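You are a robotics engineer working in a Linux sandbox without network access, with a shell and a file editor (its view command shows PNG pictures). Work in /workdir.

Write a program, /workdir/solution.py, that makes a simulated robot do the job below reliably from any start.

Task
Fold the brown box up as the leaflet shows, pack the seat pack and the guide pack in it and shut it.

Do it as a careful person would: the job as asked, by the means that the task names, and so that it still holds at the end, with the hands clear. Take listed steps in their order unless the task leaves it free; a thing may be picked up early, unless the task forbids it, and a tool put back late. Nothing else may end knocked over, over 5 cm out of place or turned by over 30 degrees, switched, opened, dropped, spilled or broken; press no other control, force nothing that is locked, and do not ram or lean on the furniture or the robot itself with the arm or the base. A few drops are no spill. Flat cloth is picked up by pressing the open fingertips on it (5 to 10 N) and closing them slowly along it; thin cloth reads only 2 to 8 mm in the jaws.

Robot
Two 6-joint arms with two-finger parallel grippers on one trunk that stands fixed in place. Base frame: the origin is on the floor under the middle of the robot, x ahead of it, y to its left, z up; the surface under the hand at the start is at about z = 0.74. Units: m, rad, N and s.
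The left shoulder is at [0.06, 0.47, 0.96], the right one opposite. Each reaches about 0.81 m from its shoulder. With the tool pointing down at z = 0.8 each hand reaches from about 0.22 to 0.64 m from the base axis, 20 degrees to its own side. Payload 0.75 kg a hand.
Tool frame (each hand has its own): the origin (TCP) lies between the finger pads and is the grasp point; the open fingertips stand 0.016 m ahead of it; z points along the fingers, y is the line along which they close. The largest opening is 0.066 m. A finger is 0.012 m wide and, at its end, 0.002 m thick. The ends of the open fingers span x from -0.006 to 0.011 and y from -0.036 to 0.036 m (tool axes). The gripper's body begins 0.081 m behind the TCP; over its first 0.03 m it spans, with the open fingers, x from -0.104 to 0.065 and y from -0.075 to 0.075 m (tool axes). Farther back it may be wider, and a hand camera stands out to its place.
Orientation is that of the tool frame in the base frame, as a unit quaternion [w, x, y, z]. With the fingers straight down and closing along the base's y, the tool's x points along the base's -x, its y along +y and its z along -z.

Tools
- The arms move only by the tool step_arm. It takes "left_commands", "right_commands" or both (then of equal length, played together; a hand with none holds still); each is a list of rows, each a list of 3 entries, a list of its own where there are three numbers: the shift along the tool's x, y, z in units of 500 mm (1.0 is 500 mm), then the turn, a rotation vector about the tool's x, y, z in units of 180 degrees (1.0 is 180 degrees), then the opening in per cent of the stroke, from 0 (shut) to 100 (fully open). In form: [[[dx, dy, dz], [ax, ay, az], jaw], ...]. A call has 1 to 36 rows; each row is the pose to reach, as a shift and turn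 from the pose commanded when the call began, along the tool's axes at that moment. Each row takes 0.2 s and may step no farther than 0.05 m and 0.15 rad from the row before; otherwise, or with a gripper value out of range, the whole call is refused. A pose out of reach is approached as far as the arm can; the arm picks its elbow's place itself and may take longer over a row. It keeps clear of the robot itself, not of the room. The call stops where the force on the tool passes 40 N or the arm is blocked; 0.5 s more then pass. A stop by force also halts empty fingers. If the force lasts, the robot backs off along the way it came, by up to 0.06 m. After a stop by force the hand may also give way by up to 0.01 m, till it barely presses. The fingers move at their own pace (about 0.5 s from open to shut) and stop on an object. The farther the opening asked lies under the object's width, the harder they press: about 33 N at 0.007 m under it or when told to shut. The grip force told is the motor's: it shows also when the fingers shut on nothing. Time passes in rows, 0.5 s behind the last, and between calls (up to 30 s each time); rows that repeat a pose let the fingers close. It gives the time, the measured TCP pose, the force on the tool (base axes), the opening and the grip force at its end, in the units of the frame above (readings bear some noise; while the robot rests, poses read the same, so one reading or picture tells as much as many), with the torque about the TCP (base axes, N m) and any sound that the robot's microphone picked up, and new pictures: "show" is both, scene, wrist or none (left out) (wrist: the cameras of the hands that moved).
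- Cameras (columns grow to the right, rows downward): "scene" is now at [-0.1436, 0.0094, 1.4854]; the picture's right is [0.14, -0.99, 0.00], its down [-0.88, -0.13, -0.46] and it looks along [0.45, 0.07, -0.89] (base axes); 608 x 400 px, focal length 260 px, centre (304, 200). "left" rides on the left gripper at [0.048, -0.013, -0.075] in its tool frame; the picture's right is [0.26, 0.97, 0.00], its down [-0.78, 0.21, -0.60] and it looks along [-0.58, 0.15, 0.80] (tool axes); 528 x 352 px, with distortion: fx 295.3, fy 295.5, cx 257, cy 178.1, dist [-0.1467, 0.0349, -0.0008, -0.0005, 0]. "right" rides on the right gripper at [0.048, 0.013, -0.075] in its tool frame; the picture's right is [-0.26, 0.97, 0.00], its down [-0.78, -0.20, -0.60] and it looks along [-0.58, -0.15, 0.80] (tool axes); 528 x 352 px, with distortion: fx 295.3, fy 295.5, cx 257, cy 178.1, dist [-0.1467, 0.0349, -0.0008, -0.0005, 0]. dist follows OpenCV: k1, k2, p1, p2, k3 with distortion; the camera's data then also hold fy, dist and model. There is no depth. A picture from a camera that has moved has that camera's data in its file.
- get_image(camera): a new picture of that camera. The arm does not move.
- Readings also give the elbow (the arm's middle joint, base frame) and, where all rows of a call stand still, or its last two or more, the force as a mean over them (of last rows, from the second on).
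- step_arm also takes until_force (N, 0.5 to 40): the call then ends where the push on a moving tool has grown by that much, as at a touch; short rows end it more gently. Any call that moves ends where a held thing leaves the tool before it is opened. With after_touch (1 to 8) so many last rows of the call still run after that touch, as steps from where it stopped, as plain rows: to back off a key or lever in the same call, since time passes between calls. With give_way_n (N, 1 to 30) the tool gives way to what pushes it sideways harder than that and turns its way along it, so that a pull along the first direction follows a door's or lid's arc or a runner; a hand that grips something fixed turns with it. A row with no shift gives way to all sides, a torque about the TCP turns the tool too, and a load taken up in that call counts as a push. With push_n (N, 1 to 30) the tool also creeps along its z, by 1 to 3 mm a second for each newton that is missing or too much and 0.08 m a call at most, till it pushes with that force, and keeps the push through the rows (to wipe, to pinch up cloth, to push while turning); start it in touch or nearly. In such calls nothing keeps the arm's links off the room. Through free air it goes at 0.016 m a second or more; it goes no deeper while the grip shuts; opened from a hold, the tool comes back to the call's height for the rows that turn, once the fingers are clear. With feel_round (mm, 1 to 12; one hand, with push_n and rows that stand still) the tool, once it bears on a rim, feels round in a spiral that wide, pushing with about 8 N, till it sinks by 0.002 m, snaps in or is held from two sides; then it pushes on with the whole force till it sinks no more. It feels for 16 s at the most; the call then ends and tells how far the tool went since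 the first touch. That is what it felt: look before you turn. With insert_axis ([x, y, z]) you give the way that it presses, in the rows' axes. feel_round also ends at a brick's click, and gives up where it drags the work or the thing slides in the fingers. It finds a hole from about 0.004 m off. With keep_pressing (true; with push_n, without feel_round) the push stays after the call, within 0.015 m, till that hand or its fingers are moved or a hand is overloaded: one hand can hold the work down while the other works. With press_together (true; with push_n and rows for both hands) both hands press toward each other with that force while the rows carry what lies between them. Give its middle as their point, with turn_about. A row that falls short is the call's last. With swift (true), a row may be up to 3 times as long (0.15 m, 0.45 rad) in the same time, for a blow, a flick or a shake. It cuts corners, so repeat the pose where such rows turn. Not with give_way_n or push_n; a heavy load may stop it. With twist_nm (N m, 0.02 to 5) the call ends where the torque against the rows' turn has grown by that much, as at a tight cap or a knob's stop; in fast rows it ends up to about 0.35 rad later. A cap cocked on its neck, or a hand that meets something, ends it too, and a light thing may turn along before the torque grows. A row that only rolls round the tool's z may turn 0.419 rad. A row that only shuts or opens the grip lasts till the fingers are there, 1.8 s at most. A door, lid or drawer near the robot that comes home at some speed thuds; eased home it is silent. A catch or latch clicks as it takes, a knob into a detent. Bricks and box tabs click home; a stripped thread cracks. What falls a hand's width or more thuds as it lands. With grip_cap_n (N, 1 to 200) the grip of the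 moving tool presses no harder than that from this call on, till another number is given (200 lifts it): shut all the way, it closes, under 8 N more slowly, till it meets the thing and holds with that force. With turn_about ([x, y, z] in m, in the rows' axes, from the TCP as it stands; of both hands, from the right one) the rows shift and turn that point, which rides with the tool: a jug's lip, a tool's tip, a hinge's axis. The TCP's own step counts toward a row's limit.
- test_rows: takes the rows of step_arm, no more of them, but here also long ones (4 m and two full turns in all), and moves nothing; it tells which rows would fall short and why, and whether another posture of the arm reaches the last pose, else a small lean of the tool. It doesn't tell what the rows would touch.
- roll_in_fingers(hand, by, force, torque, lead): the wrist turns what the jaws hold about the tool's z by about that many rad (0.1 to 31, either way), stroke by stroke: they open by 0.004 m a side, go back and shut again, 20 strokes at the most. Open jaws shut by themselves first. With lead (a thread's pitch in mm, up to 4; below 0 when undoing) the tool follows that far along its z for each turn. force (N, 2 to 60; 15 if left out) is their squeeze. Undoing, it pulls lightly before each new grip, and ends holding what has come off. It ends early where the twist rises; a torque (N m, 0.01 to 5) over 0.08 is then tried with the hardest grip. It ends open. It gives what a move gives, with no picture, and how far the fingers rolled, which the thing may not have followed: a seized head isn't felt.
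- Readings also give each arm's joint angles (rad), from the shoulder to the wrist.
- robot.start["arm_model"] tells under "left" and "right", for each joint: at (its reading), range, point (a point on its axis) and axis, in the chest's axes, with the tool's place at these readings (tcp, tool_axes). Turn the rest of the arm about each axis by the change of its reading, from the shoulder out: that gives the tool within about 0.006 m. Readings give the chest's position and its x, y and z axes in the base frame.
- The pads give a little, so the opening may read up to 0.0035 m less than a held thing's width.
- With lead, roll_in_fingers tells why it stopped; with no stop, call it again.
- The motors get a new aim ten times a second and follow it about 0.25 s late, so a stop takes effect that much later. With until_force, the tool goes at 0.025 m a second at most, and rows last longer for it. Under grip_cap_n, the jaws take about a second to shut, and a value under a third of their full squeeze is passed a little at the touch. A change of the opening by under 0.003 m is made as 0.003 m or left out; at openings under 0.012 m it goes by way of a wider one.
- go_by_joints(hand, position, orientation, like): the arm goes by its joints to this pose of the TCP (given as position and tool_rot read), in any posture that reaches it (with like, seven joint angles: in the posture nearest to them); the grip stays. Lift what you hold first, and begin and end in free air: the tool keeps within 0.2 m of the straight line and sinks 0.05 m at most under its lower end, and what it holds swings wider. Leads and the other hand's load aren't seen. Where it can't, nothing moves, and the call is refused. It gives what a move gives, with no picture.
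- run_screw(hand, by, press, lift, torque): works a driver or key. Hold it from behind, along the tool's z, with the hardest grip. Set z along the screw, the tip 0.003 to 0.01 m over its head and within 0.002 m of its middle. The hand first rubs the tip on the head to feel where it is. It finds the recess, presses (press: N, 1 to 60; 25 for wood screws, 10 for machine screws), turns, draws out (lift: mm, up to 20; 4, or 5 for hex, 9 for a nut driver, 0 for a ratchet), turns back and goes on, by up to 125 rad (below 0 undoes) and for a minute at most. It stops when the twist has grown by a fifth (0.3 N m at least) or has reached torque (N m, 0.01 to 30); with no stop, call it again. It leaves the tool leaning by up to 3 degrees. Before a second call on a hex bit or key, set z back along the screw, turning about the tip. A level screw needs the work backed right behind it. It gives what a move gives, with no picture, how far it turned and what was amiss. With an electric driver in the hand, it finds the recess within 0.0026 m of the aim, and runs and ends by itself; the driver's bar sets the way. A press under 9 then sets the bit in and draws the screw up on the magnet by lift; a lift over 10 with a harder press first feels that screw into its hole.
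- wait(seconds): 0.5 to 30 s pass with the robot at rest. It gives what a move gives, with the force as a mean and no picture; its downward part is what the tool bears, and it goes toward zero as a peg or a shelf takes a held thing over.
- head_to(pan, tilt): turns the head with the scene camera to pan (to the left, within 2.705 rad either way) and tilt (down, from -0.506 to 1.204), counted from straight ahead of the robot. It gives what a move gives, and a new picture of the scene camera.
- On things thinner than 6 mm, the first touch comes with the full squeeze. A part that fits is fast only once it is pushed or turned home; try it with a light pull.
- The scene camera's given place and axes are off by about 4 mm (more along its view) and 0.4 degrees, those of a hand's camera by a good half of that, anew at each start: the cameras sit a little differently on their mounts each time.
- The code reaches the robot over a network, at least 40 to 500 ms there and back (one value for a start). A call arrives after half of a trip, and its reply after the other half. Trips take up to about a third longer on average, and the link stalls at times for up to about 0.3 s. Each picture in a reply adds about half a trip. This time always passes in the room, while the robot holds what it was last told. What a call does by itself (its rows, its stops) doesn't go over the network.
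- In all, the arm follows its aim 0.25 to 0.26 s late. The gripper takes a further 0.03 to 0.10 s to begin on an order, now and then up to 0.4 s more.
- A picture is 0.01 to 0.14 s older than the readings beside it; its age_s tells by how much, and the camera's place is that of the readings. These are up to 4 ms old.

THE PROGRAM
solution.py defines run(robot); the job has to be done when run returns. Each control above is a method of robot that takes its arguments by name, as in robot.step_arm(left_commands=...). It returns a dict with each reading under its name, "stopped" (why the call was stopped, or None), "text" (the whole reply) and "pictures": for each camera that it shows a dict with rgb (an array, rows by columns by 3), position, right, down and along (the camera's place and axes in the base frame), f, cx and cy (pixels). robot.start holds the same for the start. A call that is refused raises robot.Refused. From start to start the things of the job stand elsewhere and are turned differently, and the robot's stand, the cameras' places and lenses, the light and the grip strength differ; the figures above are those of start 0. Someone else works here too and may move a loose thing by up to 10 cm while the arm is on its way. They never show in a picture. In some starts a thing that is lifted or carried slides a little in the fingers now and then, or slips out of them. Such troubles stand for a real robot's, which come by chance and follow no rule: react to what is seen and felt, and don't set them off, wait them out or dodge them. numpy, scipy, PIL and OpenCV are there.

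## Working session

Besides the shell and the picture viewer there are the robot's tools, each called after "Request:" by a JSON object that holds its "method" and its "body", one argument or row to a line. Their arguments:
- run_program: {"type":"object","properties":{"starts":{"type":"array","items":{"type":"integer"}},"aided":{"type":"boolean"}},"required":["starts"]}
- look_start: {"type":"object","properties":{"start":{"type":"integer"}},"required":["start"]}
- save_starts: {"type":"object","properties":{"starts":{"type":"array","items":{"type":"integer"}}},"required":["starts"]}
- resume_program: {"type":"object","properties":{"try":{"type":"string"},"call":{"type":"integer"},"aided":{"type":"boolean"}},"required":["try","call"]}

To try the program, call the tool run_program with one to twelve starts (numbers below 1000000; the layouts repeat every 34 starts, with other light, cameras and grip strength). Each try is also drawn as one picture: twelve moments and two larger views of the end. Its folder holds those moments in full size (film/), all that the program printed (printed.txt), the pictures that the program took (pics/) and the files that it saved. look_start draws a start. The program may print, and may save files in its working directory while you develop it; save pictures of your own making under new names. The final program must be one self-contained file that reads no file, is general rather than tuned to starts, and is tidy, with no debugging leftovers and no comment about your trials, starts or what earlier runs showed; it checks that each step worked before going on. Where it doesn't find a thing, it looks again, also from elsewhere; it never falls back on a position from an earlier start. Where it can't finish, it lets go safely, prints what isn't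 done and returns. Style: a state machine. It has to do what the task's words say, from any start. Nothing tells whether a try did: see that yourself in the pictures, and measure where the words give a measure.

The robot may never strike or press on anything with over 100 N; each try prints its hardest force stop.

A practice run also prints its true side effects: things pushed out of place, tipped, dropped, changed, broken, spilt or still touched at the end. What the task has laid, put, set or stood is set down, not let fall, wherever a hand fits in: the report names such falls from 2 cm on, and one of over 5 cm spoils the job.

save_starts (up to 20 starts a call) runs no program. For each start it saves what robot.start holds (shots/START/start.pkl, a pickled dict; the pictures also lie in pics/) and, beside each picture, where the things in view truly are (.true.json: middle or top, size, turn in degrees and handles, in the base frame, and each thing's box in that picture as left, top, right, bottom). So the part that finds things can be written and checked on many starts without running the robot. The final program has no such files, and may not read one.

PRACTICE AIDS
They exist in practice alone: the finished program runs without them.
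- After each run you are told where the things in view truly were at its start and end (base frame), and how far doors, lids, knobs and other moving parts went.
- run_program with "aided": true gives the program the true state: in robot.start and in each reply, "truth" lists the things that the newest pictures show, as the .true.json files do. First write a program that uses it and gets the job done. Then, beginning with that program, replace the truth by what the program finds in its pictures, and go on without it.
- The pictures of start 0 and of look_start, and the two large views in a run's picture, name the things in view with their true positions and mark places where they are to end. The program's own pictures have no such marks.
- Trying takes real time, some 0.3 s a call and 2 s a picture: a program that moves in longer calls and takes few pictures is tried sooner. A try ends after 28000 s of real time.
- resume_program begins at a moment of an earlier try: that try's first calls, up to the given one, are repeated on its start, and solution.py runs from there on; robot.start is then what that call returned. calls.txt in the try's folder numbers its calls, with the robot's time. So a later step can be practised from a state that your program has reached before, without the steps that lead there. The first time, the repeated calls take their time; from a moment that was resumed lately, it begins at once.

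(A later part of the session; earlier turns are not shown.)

```bash
cd /workdir; ls; ls src dev dev/x; cat src/a_base.py
```

```text
__pycache__
dev
pics
runs
shots
solution.py
src
start0
dev:
angs.py
cal17.pkl
calib.py
dry.py
exp.py
geo.py
half.npy
lagp.py
lib0.py
lib1.py
mk.sh
model.py
mont.py
ops.py
poses.npy
view.py
vis0.py
vt.py
wr.py
x

dev/x:
e1.py
e10.py
e11.py
e12.py
e13.py
e14.py
e15.py
e16.py
e17.py
e18.py
e19.py
e2.py
e20.py
e21.py
e22.py
e23.py
e24.py
e25.py
e3.py
e4.py
e5.py
e6.py
e7.py
e8.py
e9.py

src:
a_base.py
b_arm.py
d_sight.py
"""Fold the brown box as the leaflet shows, pack the seat pack and the guide pack in it and shut it.

Poses in the base frame are in metres. Places on the box are in millimetres, in its own axes as
it lies flat: u across, v from the lid toward the front wall, w up. Angles are in degrees.
"""
import copy
import re

import cv2
import numpy as np
from scipy.spatial.transform import Rotation

LEFT, RIGHT = HANDS = ('left', 'right')
X, Y, Z = np.eye(3)
FREE = np.zeros(3)
TABLE = 0.74
CARD = 0.003


class Trouble(Exception):
    """A step did not go as it should."""


# ---------------------------------------------------------------- geometry

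def sind(angle):
    return np.sin(np.radians(angle))


def cosd(angle):
    return np.cos(np.radians(angle))


def polar(angle):
    return np.array([cosd(angle), sind(angle)])


def wrap(angle, half_turn=np.pi):
    return (angle + half_turn) % (2 * half_turn) - half_turn


def norm(vector):
    return float(np.linalg.norm(vector))


def unit(vector):
    return np.array(vector, float) / norm(vector)


def turned(rotvec):
    return cv2.Rodrigues(np.array(rotvec, float))[0]


def rotvec(R):
    return Rotation.from_matrix(R).as_rotvec()


def spin(axis, angle):
    return turned(np.array(axis) * np.radians(angle))


def axes(z, x):
    """The frame whose z lies along z and whose x lies nearest to x."""
    z = unit(z)
    x = unit(np.array(x, float) - z * np.dot(x, z))
    return np.column_stack([x, np.cross(z, x), z])


def orthonormal(columns):
    u, _, vt = np.linalg.svd(np.array(columns, float).T)
    return u @ vt


def cuboid(xs, ys, zs):
    return np.array([(x, y, z) for x in xs for y in ys for z in zs], float)


def steps(first, last, size):
    """Even steps of at most this size, without the first value."""
    count = int(np.max(np.abs(np.subtract(last, first)) / size)) + 1
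    return np.linspace(first, last, count + 1)[1:]


DOWN = axes(-Z, -X)


# ---------------------------------------------------------------- the things

def panel(parent, pivot, axis, outline, thick=CARD):
    """A flat convex piece that turns about a crease in its parent."""
    ring = np.c_[outline, np.zeros(len(outline))] * 1e-3
    return dict(parent=parent, pivot=np.array([*pivot, 0]) * 1e-3, axis=np.array([*axis, 0.]),
                corners=np.r_[ring + Z * thick / 2, ring - Z * thick / 2])


def both_sides(half):
    return half + [(-u, v) for u, v in half[::-1]]


def blank_panels():
    """The cut of the blank. Names end in + or - for the side of u."""
    cut = {
        'base': panel(None, (0, 0), (1, 0), both_sides([(81.5, -71.6), (81.5, 71.6)])),
        'front': panel('base', (0, 71.6), (1, 0), both_sides([(82.5, 71.6), (82.5, 114.6)])),
        'top': panel('front', (0, 114.6), (1, 0), both_sides([(78.9, 114.6), (78.5, 121.4)])),
        'inner': panel('top', (0, 121.4), (1, 0), both_sides([(78.5, 121.4), (76.1, 162.5)])),
        'back': panel('base', (0, -71.6), (-1, 0), both_sides([(81.1, -114.5), (81.1, -71.6)])),
        'lid': panel('back', (0, -114.5), (-1, 0), both_sides([(77.5, -247.6), (77, -114.5)])),
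        'flap': panel('lid', (0, -247.6), (-1, 0), both_sides([(60.3, -282.1), (72.2, -247.6)])),
    }
    for s, end in ((1, '+'), (-1, '-')):
        def own(outline):
            return [(s * u, v) for u, v in outline]
        cut['side' + end] = panel('base', (s * 81.5, 0), (0, -s), own(
            [(81.5, -68.2), (124.5, -68.2), (124.5, 68.2), (81.5, 68.2)]))
        cut['front ear' + end] = panel('side' + end, (0, 68.2), (1, 0), own(
            [(84.7, 68.2), (122.5, 68.2), (122.5, 103.1), (112.7, 123.1), (84.7, 123.1)]))
        cut['back ear' + end] = panel('side' + end, (0, -68.2), (-1, 0), own(
            [(84.7, -119.3), (112.3, -119.3), (122.5, -99.3), (122.5, -68.2), (84.7, -68.2)]))
        cut['wing' + end] = panel('lid', (s * 77, 0), (0, -s), own(
            [(77, -241), (111.6, -227.4), (111.6, -160.1), (104.3, -145.5), (97.1, -134.6),
             (88.8, -125.7), (77, -121.5)]))
    return cut


class Thing:
    """The place of a thing and the angles of its creases. Its tint is 1 if it is warmer in
    colour than the table, -1 if it is colder."""

    def __init__(self, name, panels, tint):
        self.name, self.panels, self.tint = name, panels, tint
        self.size = np.ptp(panels['base']['corners'], axis=0)
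        self.keys = ['x', 'y', 'z', 'yaw'] + [key for key in panels if key != 'base']
        self.state = dict.fromkeys(self.keys, 0.)
        self.state['z'] = TABLE + self.size[2] / 2

    def __getitem__(self, key):
        return self.state[key]

    def but(self, changes):
        other = copy.copy(self)
        other.state = {**self.state, **changes}
        return other

    def placed(self, x, y, yaw):
        return self.but(dict(x=x, y=y, yaw=yaw))

    @property
    def R(self):
        return spin(Z, self['yaw'])

    @property
    def middle(self):
        return np.array([self['x'], self['y'], self['z']])

    def frame(self, name):
        piece = self.panels[name]
        if piece['parent'] is None:
            return self.R, self.middle
        R, origin = self.frame(piece['parent'])
        bend = spin(piece['axis'], self[name])
        return R @ bend, origin + R @ (piece['pivot'] - bend @ piece['pivot'])

    def at(self, u, v, w=0, on='base'):
        R, origin = self.frame(on)
        return origin + R @ np.array([u, v, w]) * 1e-3

    def local(self, point):
        return (point - self.middle) @ self.R * 1e3

    def solids(self):
        frames = {name: self.frame(name) for name in self.panels}
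        return {name: self.panels[name]['corners'] @ R.T + origin for name, (R, origin) in frames.items()}

    def corners(self):
        return np.vstack(list(self.solids().values()))

    def carries(self, crease, name):
        return name is not None and (name == crease or self.carries(crease, self.panels[name]['parent']))


def pack(name, length, width, height, tint):
    outline = both_sides([(length / 2, -width / 2), (length / 2, width / 2)])
    return Thing(name, {'base': panel(None, (0, 0), (1, 0), outline, height * 1e-3)}, tint)
```

```bash
cd /workdir; cat src/b_arm.py src/d_sight.py
```

```text
# ---------------------------------------------------------------- the arms

JOINTS = [0, 1, 3, 4, 5, 6]                                # readings that belong to real joints
STIFFNESS = np.array([135., 215., 220., 30., 68., 20.])    # of the joints, N m per rad
STICKING = np.array([1, .2, .5, 1, 1, 1])                  # share of their friction met while pressing
TIP = np.array([0.003, 0, 0.0172])                         # middle of the fingertips in the tool frame
FINGER = [(0, (-6, 5), (0, 2)), (-48, (-21, 14), (3, 23)), (-70, (-31, 24), (5, 27)), (-97, (-25, 15), (6, 27))]


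def wrench(force):
    return np.r_[force, np.zeros(6 - len(force))]


def opening(gap):
    """Per cent of the stroke that leaves this many millimetres between the fingertips."""
    return float(np.clip((gap - 2) / .66, 0, 100))


class Chain:
    """Forward and inverse kinematics of one arm."""

    def __init__(self, start, hand):
        model = start['arm_model'][hand]
        chest, A = np.array(start['chest position']), np.array(start['chest axes']).T
        self.zero, self.limits = np.array(model['at'])[JOINTS], np.array(model['range'])[JOINTS]
        self.points = np.array(model['point'])[JOINTS] @ A.T + chest
        self.axes = np.array([unit(axis) for axis in np.array(model['axis'])[JOINTS] @ A.T])
        self.tcp, self.tool = A @ model['tcp'] + chest, orthonormal(np.array(model['tool_axes']) @ A.T)
        p, R, points, axis = self.forward(np.zeros(6))
        up = axis[0] * np.sign(axis[0][2])
        self.mount = axes(up, np.cross(axis[1], up))
        self.signs = np.sign([axis[0] @ up, 1, axis[2] @ axis[1], axis[3] @ up, axis[4] @ axis[1], axis[5] @ up])
        self.shoulder, self.hand, self.rest = points[1], R.T @ (p - points[4]), self.mount.T @ R
        elbow = self.mount.T @ (points[2] - points[1])
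        self.upper, self.fore = norm(elbow), norm(points[4] - points[2])
        self.bend = np.arctan2(elbow[0], elbow[2])

    def forward(self, q):
        """The TCP's pose, and a point on each joint's axis and that axis."""
        R, t, points, axis = np.eye(3), np.zeros(3), [], []
        for point, direction, angle in zip(self.points, self.axes, q - self.zero):
            points.append(R @ point + t)
            axis.append(R @ direction)
            turn = turned(axis[-1] * angle)
            R, t = turn @ R, turn @ (t - points[-1]) + points[-1]
        return R @ self.tcp + t, R @ self.tool, np.array(points), np.array(axis)

    def jacobian(self, q, offset=FREE):
        p, R, points, axis = self.forward(q)
        return np.vstack([np.cross(axis, p + R @ offset - points).T, axis.T])

    def inverse(self, p, R, near=None):
        """Joint angles for a pose of the TCP, and by how much they miss it."""
        wrist = self.mount.T @ (p - R @ self.hand - self.shoulder)
        a, b = self.upper, self.fore
        d = min(norm(wrist), a + b)
        pan, slope = np.arctan2(wrist[1], wrist[0]), np.arctan2(np.hypot(*wrist[:2]), wrist[2])
        upper = slope - np.arccos(np.clip((a * a + d * d - b * b) / (2 * a * d), -1, 1))
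        fore = slope + np.arccos(np.clip((b * b + d * d - a * a) / (2 * b * d), -1, 1))
        M = turned(-Y * fore) @ turned(-Z * pan) @ self.mount.T @ R @ self.rest.T
        twist, pitch, roll = np.arctan2(M[1, 2], M[0, 2]), np.arccos(np.clip(M[2, 2], -1, 1)), np.arctan2(M[2, 1], -M[2, 0])
        options = [wrap(np.array([pan, upper - self.bend, fore - upper + self.bend, twist + flip, pitch * sign, roll + flip]))
                   * self.signs for flip, sign in ((0, 1), (np.pi, -1))]
        if near is None:
            q = min(options, key=lambda c: abs(c[3]) + 9 * (abs(c[5]) > 3))
        else:
            q = min(options, key=lambda c: np.abs(wrap(c - near)).sum())
        beyond = np.maximum(np.maximum(self.limits[:, 0] - q, q - self.limits[:, 1]), 0).sum()
        return q, norm(wrist) - d + .2 * beyond


class Arm:
    """One arm: its readings, its last command, and how both differ from where its fingertips are."""

    def __init__(self, start, hand):
        self.hand, self.chain = hand, Chain(start, hand)
        self.offset = np.zeros(6)                                   # true joint angles less their readings
        self.low = np.radians([-.25, 0, -.2, -.3, -.3, -.4])        # how far the joints rest from their aims
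        self.high = np.radians([.25, .5, .8, .3, .35, .4])
        self.read(start)
        self.jaw = 100.
        self.settle()

    def read(self, reply):
        hand = self.hand
        w, x, y, z = reply[hand + '_tool_rot']
        self.reading = np.array(reply[hand + '_position']), Rotation.from_quat([x, y, z, w]).as_matrix()
        self.width = reply[hand + '_width'] * 1e3
        q = np.array(reply[hand + '_joint angles'])[JOINTS]
        p, R = self.chain.forward(q)[:2]
        weight = np.repeat([1e4, 7e2], 3)
        error = np.r_[self.reading[0] - p, rotvec(self.reading[1] @ R.T)]
        A = np.vstack([self.chain.jacobian(q) * weight[:, None], np.eye(6) * 1e3])
        self.q = q + np.linalg.lstsq(A, np.r_[weight * error, np.zeros(6)], rcond=None)[0]

    def settle(self):
        """Take the measured pose as the commanded one, as the robot does after a stop."""
        self.command, self.goal, self.drag, self.force = self.reading, self.q, np.zeros(6), np.zeros(6)

    def pose(self, q=None):
        """Where the fingertips truly are."""
        p, R = self.chain.forward((self.q if q is None else q) + self.offset)[:2]
        return p + R @ TIP, R

    def aim(self):
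        return self.pose(self.goal)

    def solve(self, p, R, near=None):
        q, miss = self.chain.inverse(p - R @ TIP, R, None if near is None else near + self.offset)
        return q - self.offset, miss

    def reach(self, p, R, near=None):
        q, miss = self.solve(p, R, near)
        if miss > 1e-3:
            raise Trouble('the %s hand cannot reach %s' % (self.hand, p.round(3)))
        return q

    def margin(self, poses):
        """How far (rad) a path keeps from the joints' limits and from a stretched wrist."""
        q, worst = None, 1.
        for p, R in poses:
            last, (q, miss) = q, self.solve(p, R, q)
            room = np.minimum(q - self.chain.limits[:, 0], self.chain.limits[:, 1] - q).min()
            jump = 0 if last is None else np.abs(q - last).max()
            worst = min(worst, room - 20 * miss, abs(q[4]) - .15, 2 - jump)
        return worst

    def slack(self, q):
        """Middle and half width of the lag that sag and friction leave in each joint."""
        chain, high = self.chain, self.high.copy()
        high[1] += .077 * (chain.upper * np.sin(q[1] + chain.bend) + chain.fore * np.sin(q[1] + q[2]))
        return (self.low + high) / 2, (high - self.low) / 2

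    def commands(self, rows):
        """The TCP commands that bring the fingertips through these rows with their forces."""
        q, out = self.goal if self.force.any() else self.q, []
        for p, R, jaw, force in rows:
            last, q = q, self.reach(p, R, q)
            if force[2] < -7:
                self.drag = np.clip((q - last) / np.radians(.3), -1, 1) * STICKING
            else:
                self.drag = np.clip(self.drag + (q - last) / np.radians(.12), -1, 1)
            middle, half = self.slack(q)
            spring = self.chain.jacobian(q + self.offset, TIP).T @ wrench(force) / STIFFNESS
            out.append((*self.chain.forward(q - middle + self.drag * half + spring)[:2], jaw))
        self.goal, self.force = q, wrench(rows[-1][3])
        return out

    def learn(self, before):
        """After a move through free air, note how far each joint that moved has lagged."""
        middle, half = self.slack(self.q)
        lag = self.q - self.chain.inverse(*self.command, self.q)[0] - middle + self.drag * half
        moved = (self.goal - before) * self.drag > np.radians(.6)
        for j in np.flatnonzero(moved & (np.abs(self.drag) == 1)):
            if j not in (3, 5) or abs(self.q[4]) > .5:
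                (self.low if self.drag[j] > 0 else self.high)[j] += .3 * np.clip(lag[j], -.005, .005)

    def solids(self):
        """The hand's parts as convex solids in the base frame."""
        half, camera = self.width / 2, 13 if self.hand == RIGHT else -13
        parts = [np.vstack([cuboid(xs, [s * (half + y) for y in ys], [z]) for z, xs, ys in FINGER[i:i + 2]])
                 for s in (1, -1) for i in range(3)]
        parts += [cuboid((-34, 24), (-75, 75), (-130, -97)), cuboid((-109, -30), (-24, 24), (-158, -106)),
                  cuboid((-35, 25), (-27, 27), (-235, -130)), cuboid((24, 60), (camera - 11, camera + 11), (-102, -82))]
        p, R = self.pose()
        return [part @ R.T * 1e-3 + p for part in parts]

    def links(self):
        points, block = self.chain.forward(self.q + self.offset)[2], cuboid(*[(-.035, .035)] * 3)
        return [np.r_[block + points[i], block + points[j]] for i, j in ((1, 2), (2, 4))]


# ---------------------------------------------------------------- seeing

NEAR = 0.02                                                # nothing nearer to a camera is drawn


def sample(image, pixels):
    flat = np.asarray(pixels, np.float32).reshape(len(pixels), -1, 2)
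    return cv2.remap(image, flat[..., 0], flat[..., 1], cv2.INTER_LINEAR).reshape(pixels.shape[:-1])


class View:
    """One picture, freed of its distortion, and the place of the camera that took it."""

    def __init__(self, camera, picture, arm=None):
        self.camera, self.arm, self.f = camera, arm, picture['f']
        self.given = np.array(picture['position'], float), orthonormal([picture[k] for k in ('right', 'down', 'along')])
        self.origin, self.R = self.given
        rgb = np.asarray(picture['rgb'])
        rim = 24 if 'dist' in picture else 0
        self.shape = rgb.shape[0] + 2 * rim, rgb.shape[1] + 2 * rim
        self.centre = np.array([picture['cx'], picture['cy']]) + rim
        lens = np.array([[self.f, 0, picture['cx']], [0, picture.get('fy', self.f), picture['cy']], [0, 0, 1]])
        ideal = np.array([[self.f, 0, self.centre[0]], [0, self.f, self.centre[1]], [0, 0, 1]])
        maps = cv2.initUndistortRectifyMap(lens, np.array(picture.get('dist', [0] * 5), float), None, ideal,
                                           self.shape[::-1], cv2.CV_32FC1)
        colour = cv2.remap(cv2.GaussianBlur(rgb.astype(np.float32), (0, 0), .6), *maps, cv2.INTER_LINEAR)
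        tone = np.log((colour + 10) / (285 - colour))      # undoes the paling of bright colours
        self.warmth = (tone @ [1, -.6, -.4]).astype(np.float32)
        self.green = (tone @ [-.5, 1, -.5]).astype(np.float32)
        self.light = colour.mean(2)
        self.inside = cv2.erode(cv2.remap(np.ones(rgb.shape[:2], np.uint8), *maps, cv2.INTER_NEAREST),
                                np.ones((5, 5)), borderValue=0) > 0
        self.dark = self.light < .45 * np.percentile(self.light[self.inside], 85)
        if arm:
            self.q = arm.q

    def place(self, mount, offset=None):
        """Put the camera where errors of its mount and of the arm's joints take it."""
        origin, R = self.given
        if self.arm:
            p0, R0 = self.arm.chain.forward(self.q)[:2]
            p1, R1, self.joint_points, self.joint_axes = self.arm.chain.forward(self.q + offset)
            origin, R = p1 + R1 @ R0.T @ (origin - p0), R1 @ R0.T @ R
        self.origin, self.R = origin + R @ mount[:3], R @ turned(mount[3:])

    def project(self, points):
        seen = (points - self.origin) @ self.R
        return self.f * seen[..., :2] / np.maximum(seen[..., 2:], 1e-3) + self.centre

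    def hull(self, solid):
        """The corners of a convex solid that make its outline in the picture, in order."""
        depth = (solid - self.origin) @ self.R[:, 2] - NEAR
        ahead = depth > 0
        if not ahead.any():
            return solid[:0]
        if not ahead.all():
            share = (depth[ahead, None] / (depth[ahead, None] - depth[~ahead]))[..., None]
            solid = np.r_[solid[ahead], (solid[ahead, None] * (1 - share) + solid[~ahead] * share).reshape(-1, 3)]
        return solid[cv2.convexHull(self.project(solid).astype(np.float32), returnPoints=False).ravel()]

    def fill(self, hulls):
        mask = np.zeros(self.shape, np.uint8)
        for hull in hulls:
            if len(hull):
                cv2.fillConvexPoly(mask, np.round(self.project(hull) * 4).astype(np.int32), 1, shift=2)
        return mask

    def mask(self, solids, grow=0):
        mask = self.fill([self.hull(solid) for solid in solids])
        return cv2.dilate(mask, np.ones((2 * grow + 1,) * 2)) > 0

    def classify(self, thing, hidden):
        """Score each pixel from 1, coloured like the thing, to -1; 0 is for what tells nothing."""
        known, solids = self.inside & ~hidden, thing.solids().values()
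        within, around = self.mask(solids), self.mask(solids, 40 if self.arm else 12)
        inner, outer = (self.warmth[known & ~self.dark & part] for part in (within, around & ~within))
        if len(outer) < 100:
            self.score = np.zeros(self.shape, np.float32)
            return
        low = np.percentile(outer, 30)
        low = np.median(outer[np.abs(outer - low) < .2])
        inner = inner[inner > low + .3]
        high = np.median(inner) if len(inner) > 20 else low + .7
        half = np.clip((high - low) / 2, .22, .55) if thing.tint > 0 else .35
        score = np.clip(thing.tint * (self.warmth - low) / half - 1, -1, 1)
        shade = cv2.morphologyEx((self.dark & (score < 0)).astype(np.uint8), cv2.MORPH_OPEN, np.ones((5, 5)))
        self.score = (score * (known & (cv2.dilate(shade, np.ones((5, 5))) == 0))).astype(np.float32)

    def outline(self, thing):
        """Points along the thing's outline: their panel, place, pixel and outward normal."""
        hulls = {name: self.hull(solid) for name, solid in thing.solids().items()}
        self.covered = self.fill(hulls.values())
        start, end = np.vstack(list(hulls.values())), np.vstack([np.roll(h, -1, 0) for h in hulls.values()])
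        owner = np.repeat(np.arange(len(hulls)), [len(h) for h in hulls.values()])
        count = (np.linalg.norm(end - start, axis=1) / .005).astype(int)
        edge = np.repeat(np.arange(len(count)), count)
        share = (np.arange(len(edge)) - np.repeat(np.cumsum(count) - count, count) + .5) / count[edge]
        points = start[edge] + (end - start)[edge] * share[:, None]
        pixels, along = self.project(points), (self.project(end) - self.project(start))[edge]
        normals = along[:, ::-1] * [1, -1] / np.maximum(np.linalg.norm(along, axis=1), 1e-6)[:, None]
        keep = (pixels > 3).all(1) & (pixels < np.array(self.shape[::-1]) - 4).all(1)
        beside = np.round(pixels[keep] + 2.2 * normals[keep]).astype(int)
        keep[keep] = self.covered[beside[:, 1], beside[:, 0]] == 0
        return owner[edge][keep], points[keep], pixels[keep], normals[keep]

    def edges(self, pixels, normals, radius):
        """How far out along each normal the thing's colour ends, and how clearly."""
        pitch = max(radius / 8, .5)
        reach, side = int(round(radius / pitch)), max(3, int(round(2 / pitch)))
        line = np.arange(-reach - side + .5, reach + side) * pitch
        image = self.score if pitch < 1.5 else cv2.blur(self.score, (int(pitch) | 1,) * 2)
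        profile = sample(image, pixels[:, None] + line[:, None] * normals[:, None])
        sums = np.c_[np.zeros(len(pixels)), np.cumsum(profile, 1)]
        means = (sums[:, side:] - sums[:, :-side]) / side
        inner, outer = means[:, :-side], means[:, side:]
        shifts = np.arange(-reach, reach + 1) * pitch
        step = (inner - outer) / 2 * ((inner > .15) & (outer < -.1))
        best = np.argmax(step * (1 - .3 * (shifts / radius) ** 2), 1)
        rows = np.arange(len(best))
        window = best[:, None] + np.arange(2 * side)
        top, bottom = profile[rows, best][:, None], profile[rows, best + 2 * side - 1][:, None]
        share = np.clip((profile[rows[:, None], window] - bottom) / np.maximum(top - bottom, .3), 0, 1)
        known = np.abs(profile[:, reach:reach + 2 * side]).min(1) > 0
        return shifts[best] + (share.sum(1) - side) * pitch, step[rows, best], known


class Sight:
    """A Kalman filter over the things, the joints' offsets and the cameras' mounts.

    It fits the things' outlines to pictures. Each arm also has small offsets that hold only
    for the posture of its last look."""

    OFFSETS = np.radians([.8, .8, .8, 2.5, 1.5, 3.])
    POSTURE = np.radians([.1, .1, .15, .4, .3, .4])

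    def __init__(self, arms, things):
        self.arms, self.things = arms, things
        spread = {('mount', 'scene'): np.repeat([.005, .008], 3)}
        for hand in HANDS:
            spread['mount', hand] = np.repeat([.0025, .004], 3)
            spread['offsets', hand], spread['posture', hand] = self.OFFSETS, self.POSTURE
        for thing in things:
            spread[thing.name] = np.r_[.01, .01, .0005, 5., np.full(len(thing.keys) - 4, .1)]
        ends = np.cumsum([len(values) for values in spread.values()])
        self.index = {key: np.arange(end - len(values), end) for (key, values), end in zip(spread.items(), ends)}
        self.P = np.diag(np.concatenate(list(spread.values())) ** 2)
        self.x = np.zeros(len(self.P))
        self.known = []

    def forget(self, index, spread):
        self.P[index, :] = self.P[:, index] = 0
        self.P[index, index] = np.square(spread)

    def loosen(self, thing, shift=0., turn=0., creases=()):
        """The thing may have moved, and these creases may have any angle within their spreads."""
        index = self.index[thing.name]
        self.P[index[[0, 1, 3]], index[[0, 1, 3]]] += np.square([shift, shift, turn])
        for name, spread in dict(creases).items():
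            self.forget(index[thing.keys.index(name)], spread)

    def spread(self, thing, key):
        i = self.index[thing.name][thing.keys.index(key)]
        return self.P[i, i] ** .5

    def joint_offsets(self, x, hand):
        return x[self.index['offsets', hand]] + x[self.index['posture', hand]]

    def arrange(self, x, thing, views):
        for view in views:
            view.place(x[self.index['mount', view.camera]], self.joint_offsets(x, view.camera) if view.arm else None)
        return thing.but(dict(zip(thing.keys, x[self.index[thing.name]])))

    def slopes(self, thing, view, owner, points, pixels, normals):
        """How far each outline point moves along its normal, in pixels, with each unknown."""
        depth = (points - view.origin) @ view.R[:, 2]
        push = np.c_[normals * view.f, -((pixels - view.centre) * normals).sum(1)] / depth[:, None] @ view.R.T
        moment = np.cross(points, push)

        def about(pivot, axis):
            return moment @ axis - push @ np.cross(axis, pivot)
        J, index = np.zeros((len(points), len(self.x))), self.index[thing.name]
        J[:, index[:3]], J[:, index[3]] = push, np.radians(about(thing.middle, Z))
        for i, crease in zip(index[4:], thing.keys[4:]):
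            (R, origin), piece = thing.frame(crease), thing.panels[crease]
            carried = np.array([thing.carries(crease, name) for name in thing.panels])[owner]
            J[:, i] = np.radians(about(origin + R @ piece['pivot'], R @ piece['axis'])) * carried
        J[:, self.index['mount', view.camera]] = -np.c_[push @ view.R, (moment - np.cross(view.origin, push)) @ view.R]
        if view.arm:
            joints = -np.column_stack([about(*joint) for joint in zip(view.joint_points, view.joint_axes)])
            J[:, self.index['offsets', view.camera]] = J[:, self.index['posture', view.camera]] = joints
        return J, view.f / depth * 1e-3

    def descend(self, thing, views, prior, x):
        """Fit the outline from one first guess, from wide searches to narrow ones."""
        information, P = np.linalg.inv(self.P), self.P
        for widest in (40, 28, 20, 14, 10, 7, 5, 4, 3, 3):
            now, H, g, fits = self.arrange(x, thing, views), information.copy(), information @ (prior - x), []
            for view in views:
                owner, points, pixels, normals = view.outline(now)
                if len(points) < 4:
                    continue
                J, scale = self.slopes(now, view, owner, points, pixels, normals)
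                radius = np.clip(2.5 * np.sqrt(np.percentile(((J @ self.P) * J).sum(1), 80)), 3, widest)
                miss, clear, known = view.edges(pixels, normals, radius)
                noise = np.hypot(.3 + radius / 15, .5 * scale)
                weight = np.clip(2 * clear - .3, 0, 1) / (1 + (miss / (.25 * radius + noise)) ** 2) ** 2 / (3 * noise ** 2)
                H += (J.T * weight) @ J
                g += J.T @ (weight * miss)
                fits += list(((clear > .3) & (np.abs(miss) < 1 + 1.5 * scale))[known])
            P = np.linalg.inv(H)
            x = x + P @ g
        now, cover = self.arrange(x, thing, views), 0.
        for view in views:
            view.outline(now)
            cover += (view.score * view.covered).sum() * (norm(now.middle - view.origin) / view.f * 1e3) ** 2
        return dict(x=x, P=P, merit=cover - 10 * (x - prior) @ information @ (x - prior),
                    support=np.mean(fits) if len(fits) > 12 else 0., count=len(fits))

    def prepare(self, thing, views):
        """Mask what may hide the thing or be taken for it, and score the pixels."""
        self.x[self.index[thing.name]] = [thing[key] for key in thing.keys]
        self.arrange(self.x, thing, views)
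        others = [solid for other in self.known if other is not thing for solid in other.solids().values()]
        for view in views:
            robot = [solid for arm in self.arms.values()
                     for solid in (arm.solids()[:6] if arm is view.arm else arm.solids() + arm.links())]
            hidden = view.mask(robot, 4 if view.arm else 2) | view.mask(others, 3 if view.arm else 1)
            view.classify(thing, hidden)

    def fit(self, thing, views, guesses=({},), least=.6):
        """Update all from these views. Tells whether the thing's outline was found in them."""
        for view in views:
            if view.arm:
                self.x[self.index['posture', view.camera]] = 0
                self.forget(self.index['posture', view.camera], self.POSTURE)
        self.prepare(thing, views)
        trials = []
        for guess in guesses:
            x = self.x.copy()
            x[self.index[thing.name]] = [thing.but(guess)[key] for key in thing.keys]
            trials.append(self.descend(thing, views, self.x, x))
        self.last = best = max(trials, key=lambda trial: trial['merit'])
        if best['support'] < least:
            return False
        self.x, self.P = best['x'], (best['P'] + best['P'].T) / 2
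        thing.state = self.arrange(self.x, thing, views).state
        for hand, arm in self.arms.items():
            arm.offset = self.joint_offsets(self.x, hand)
        return True
```

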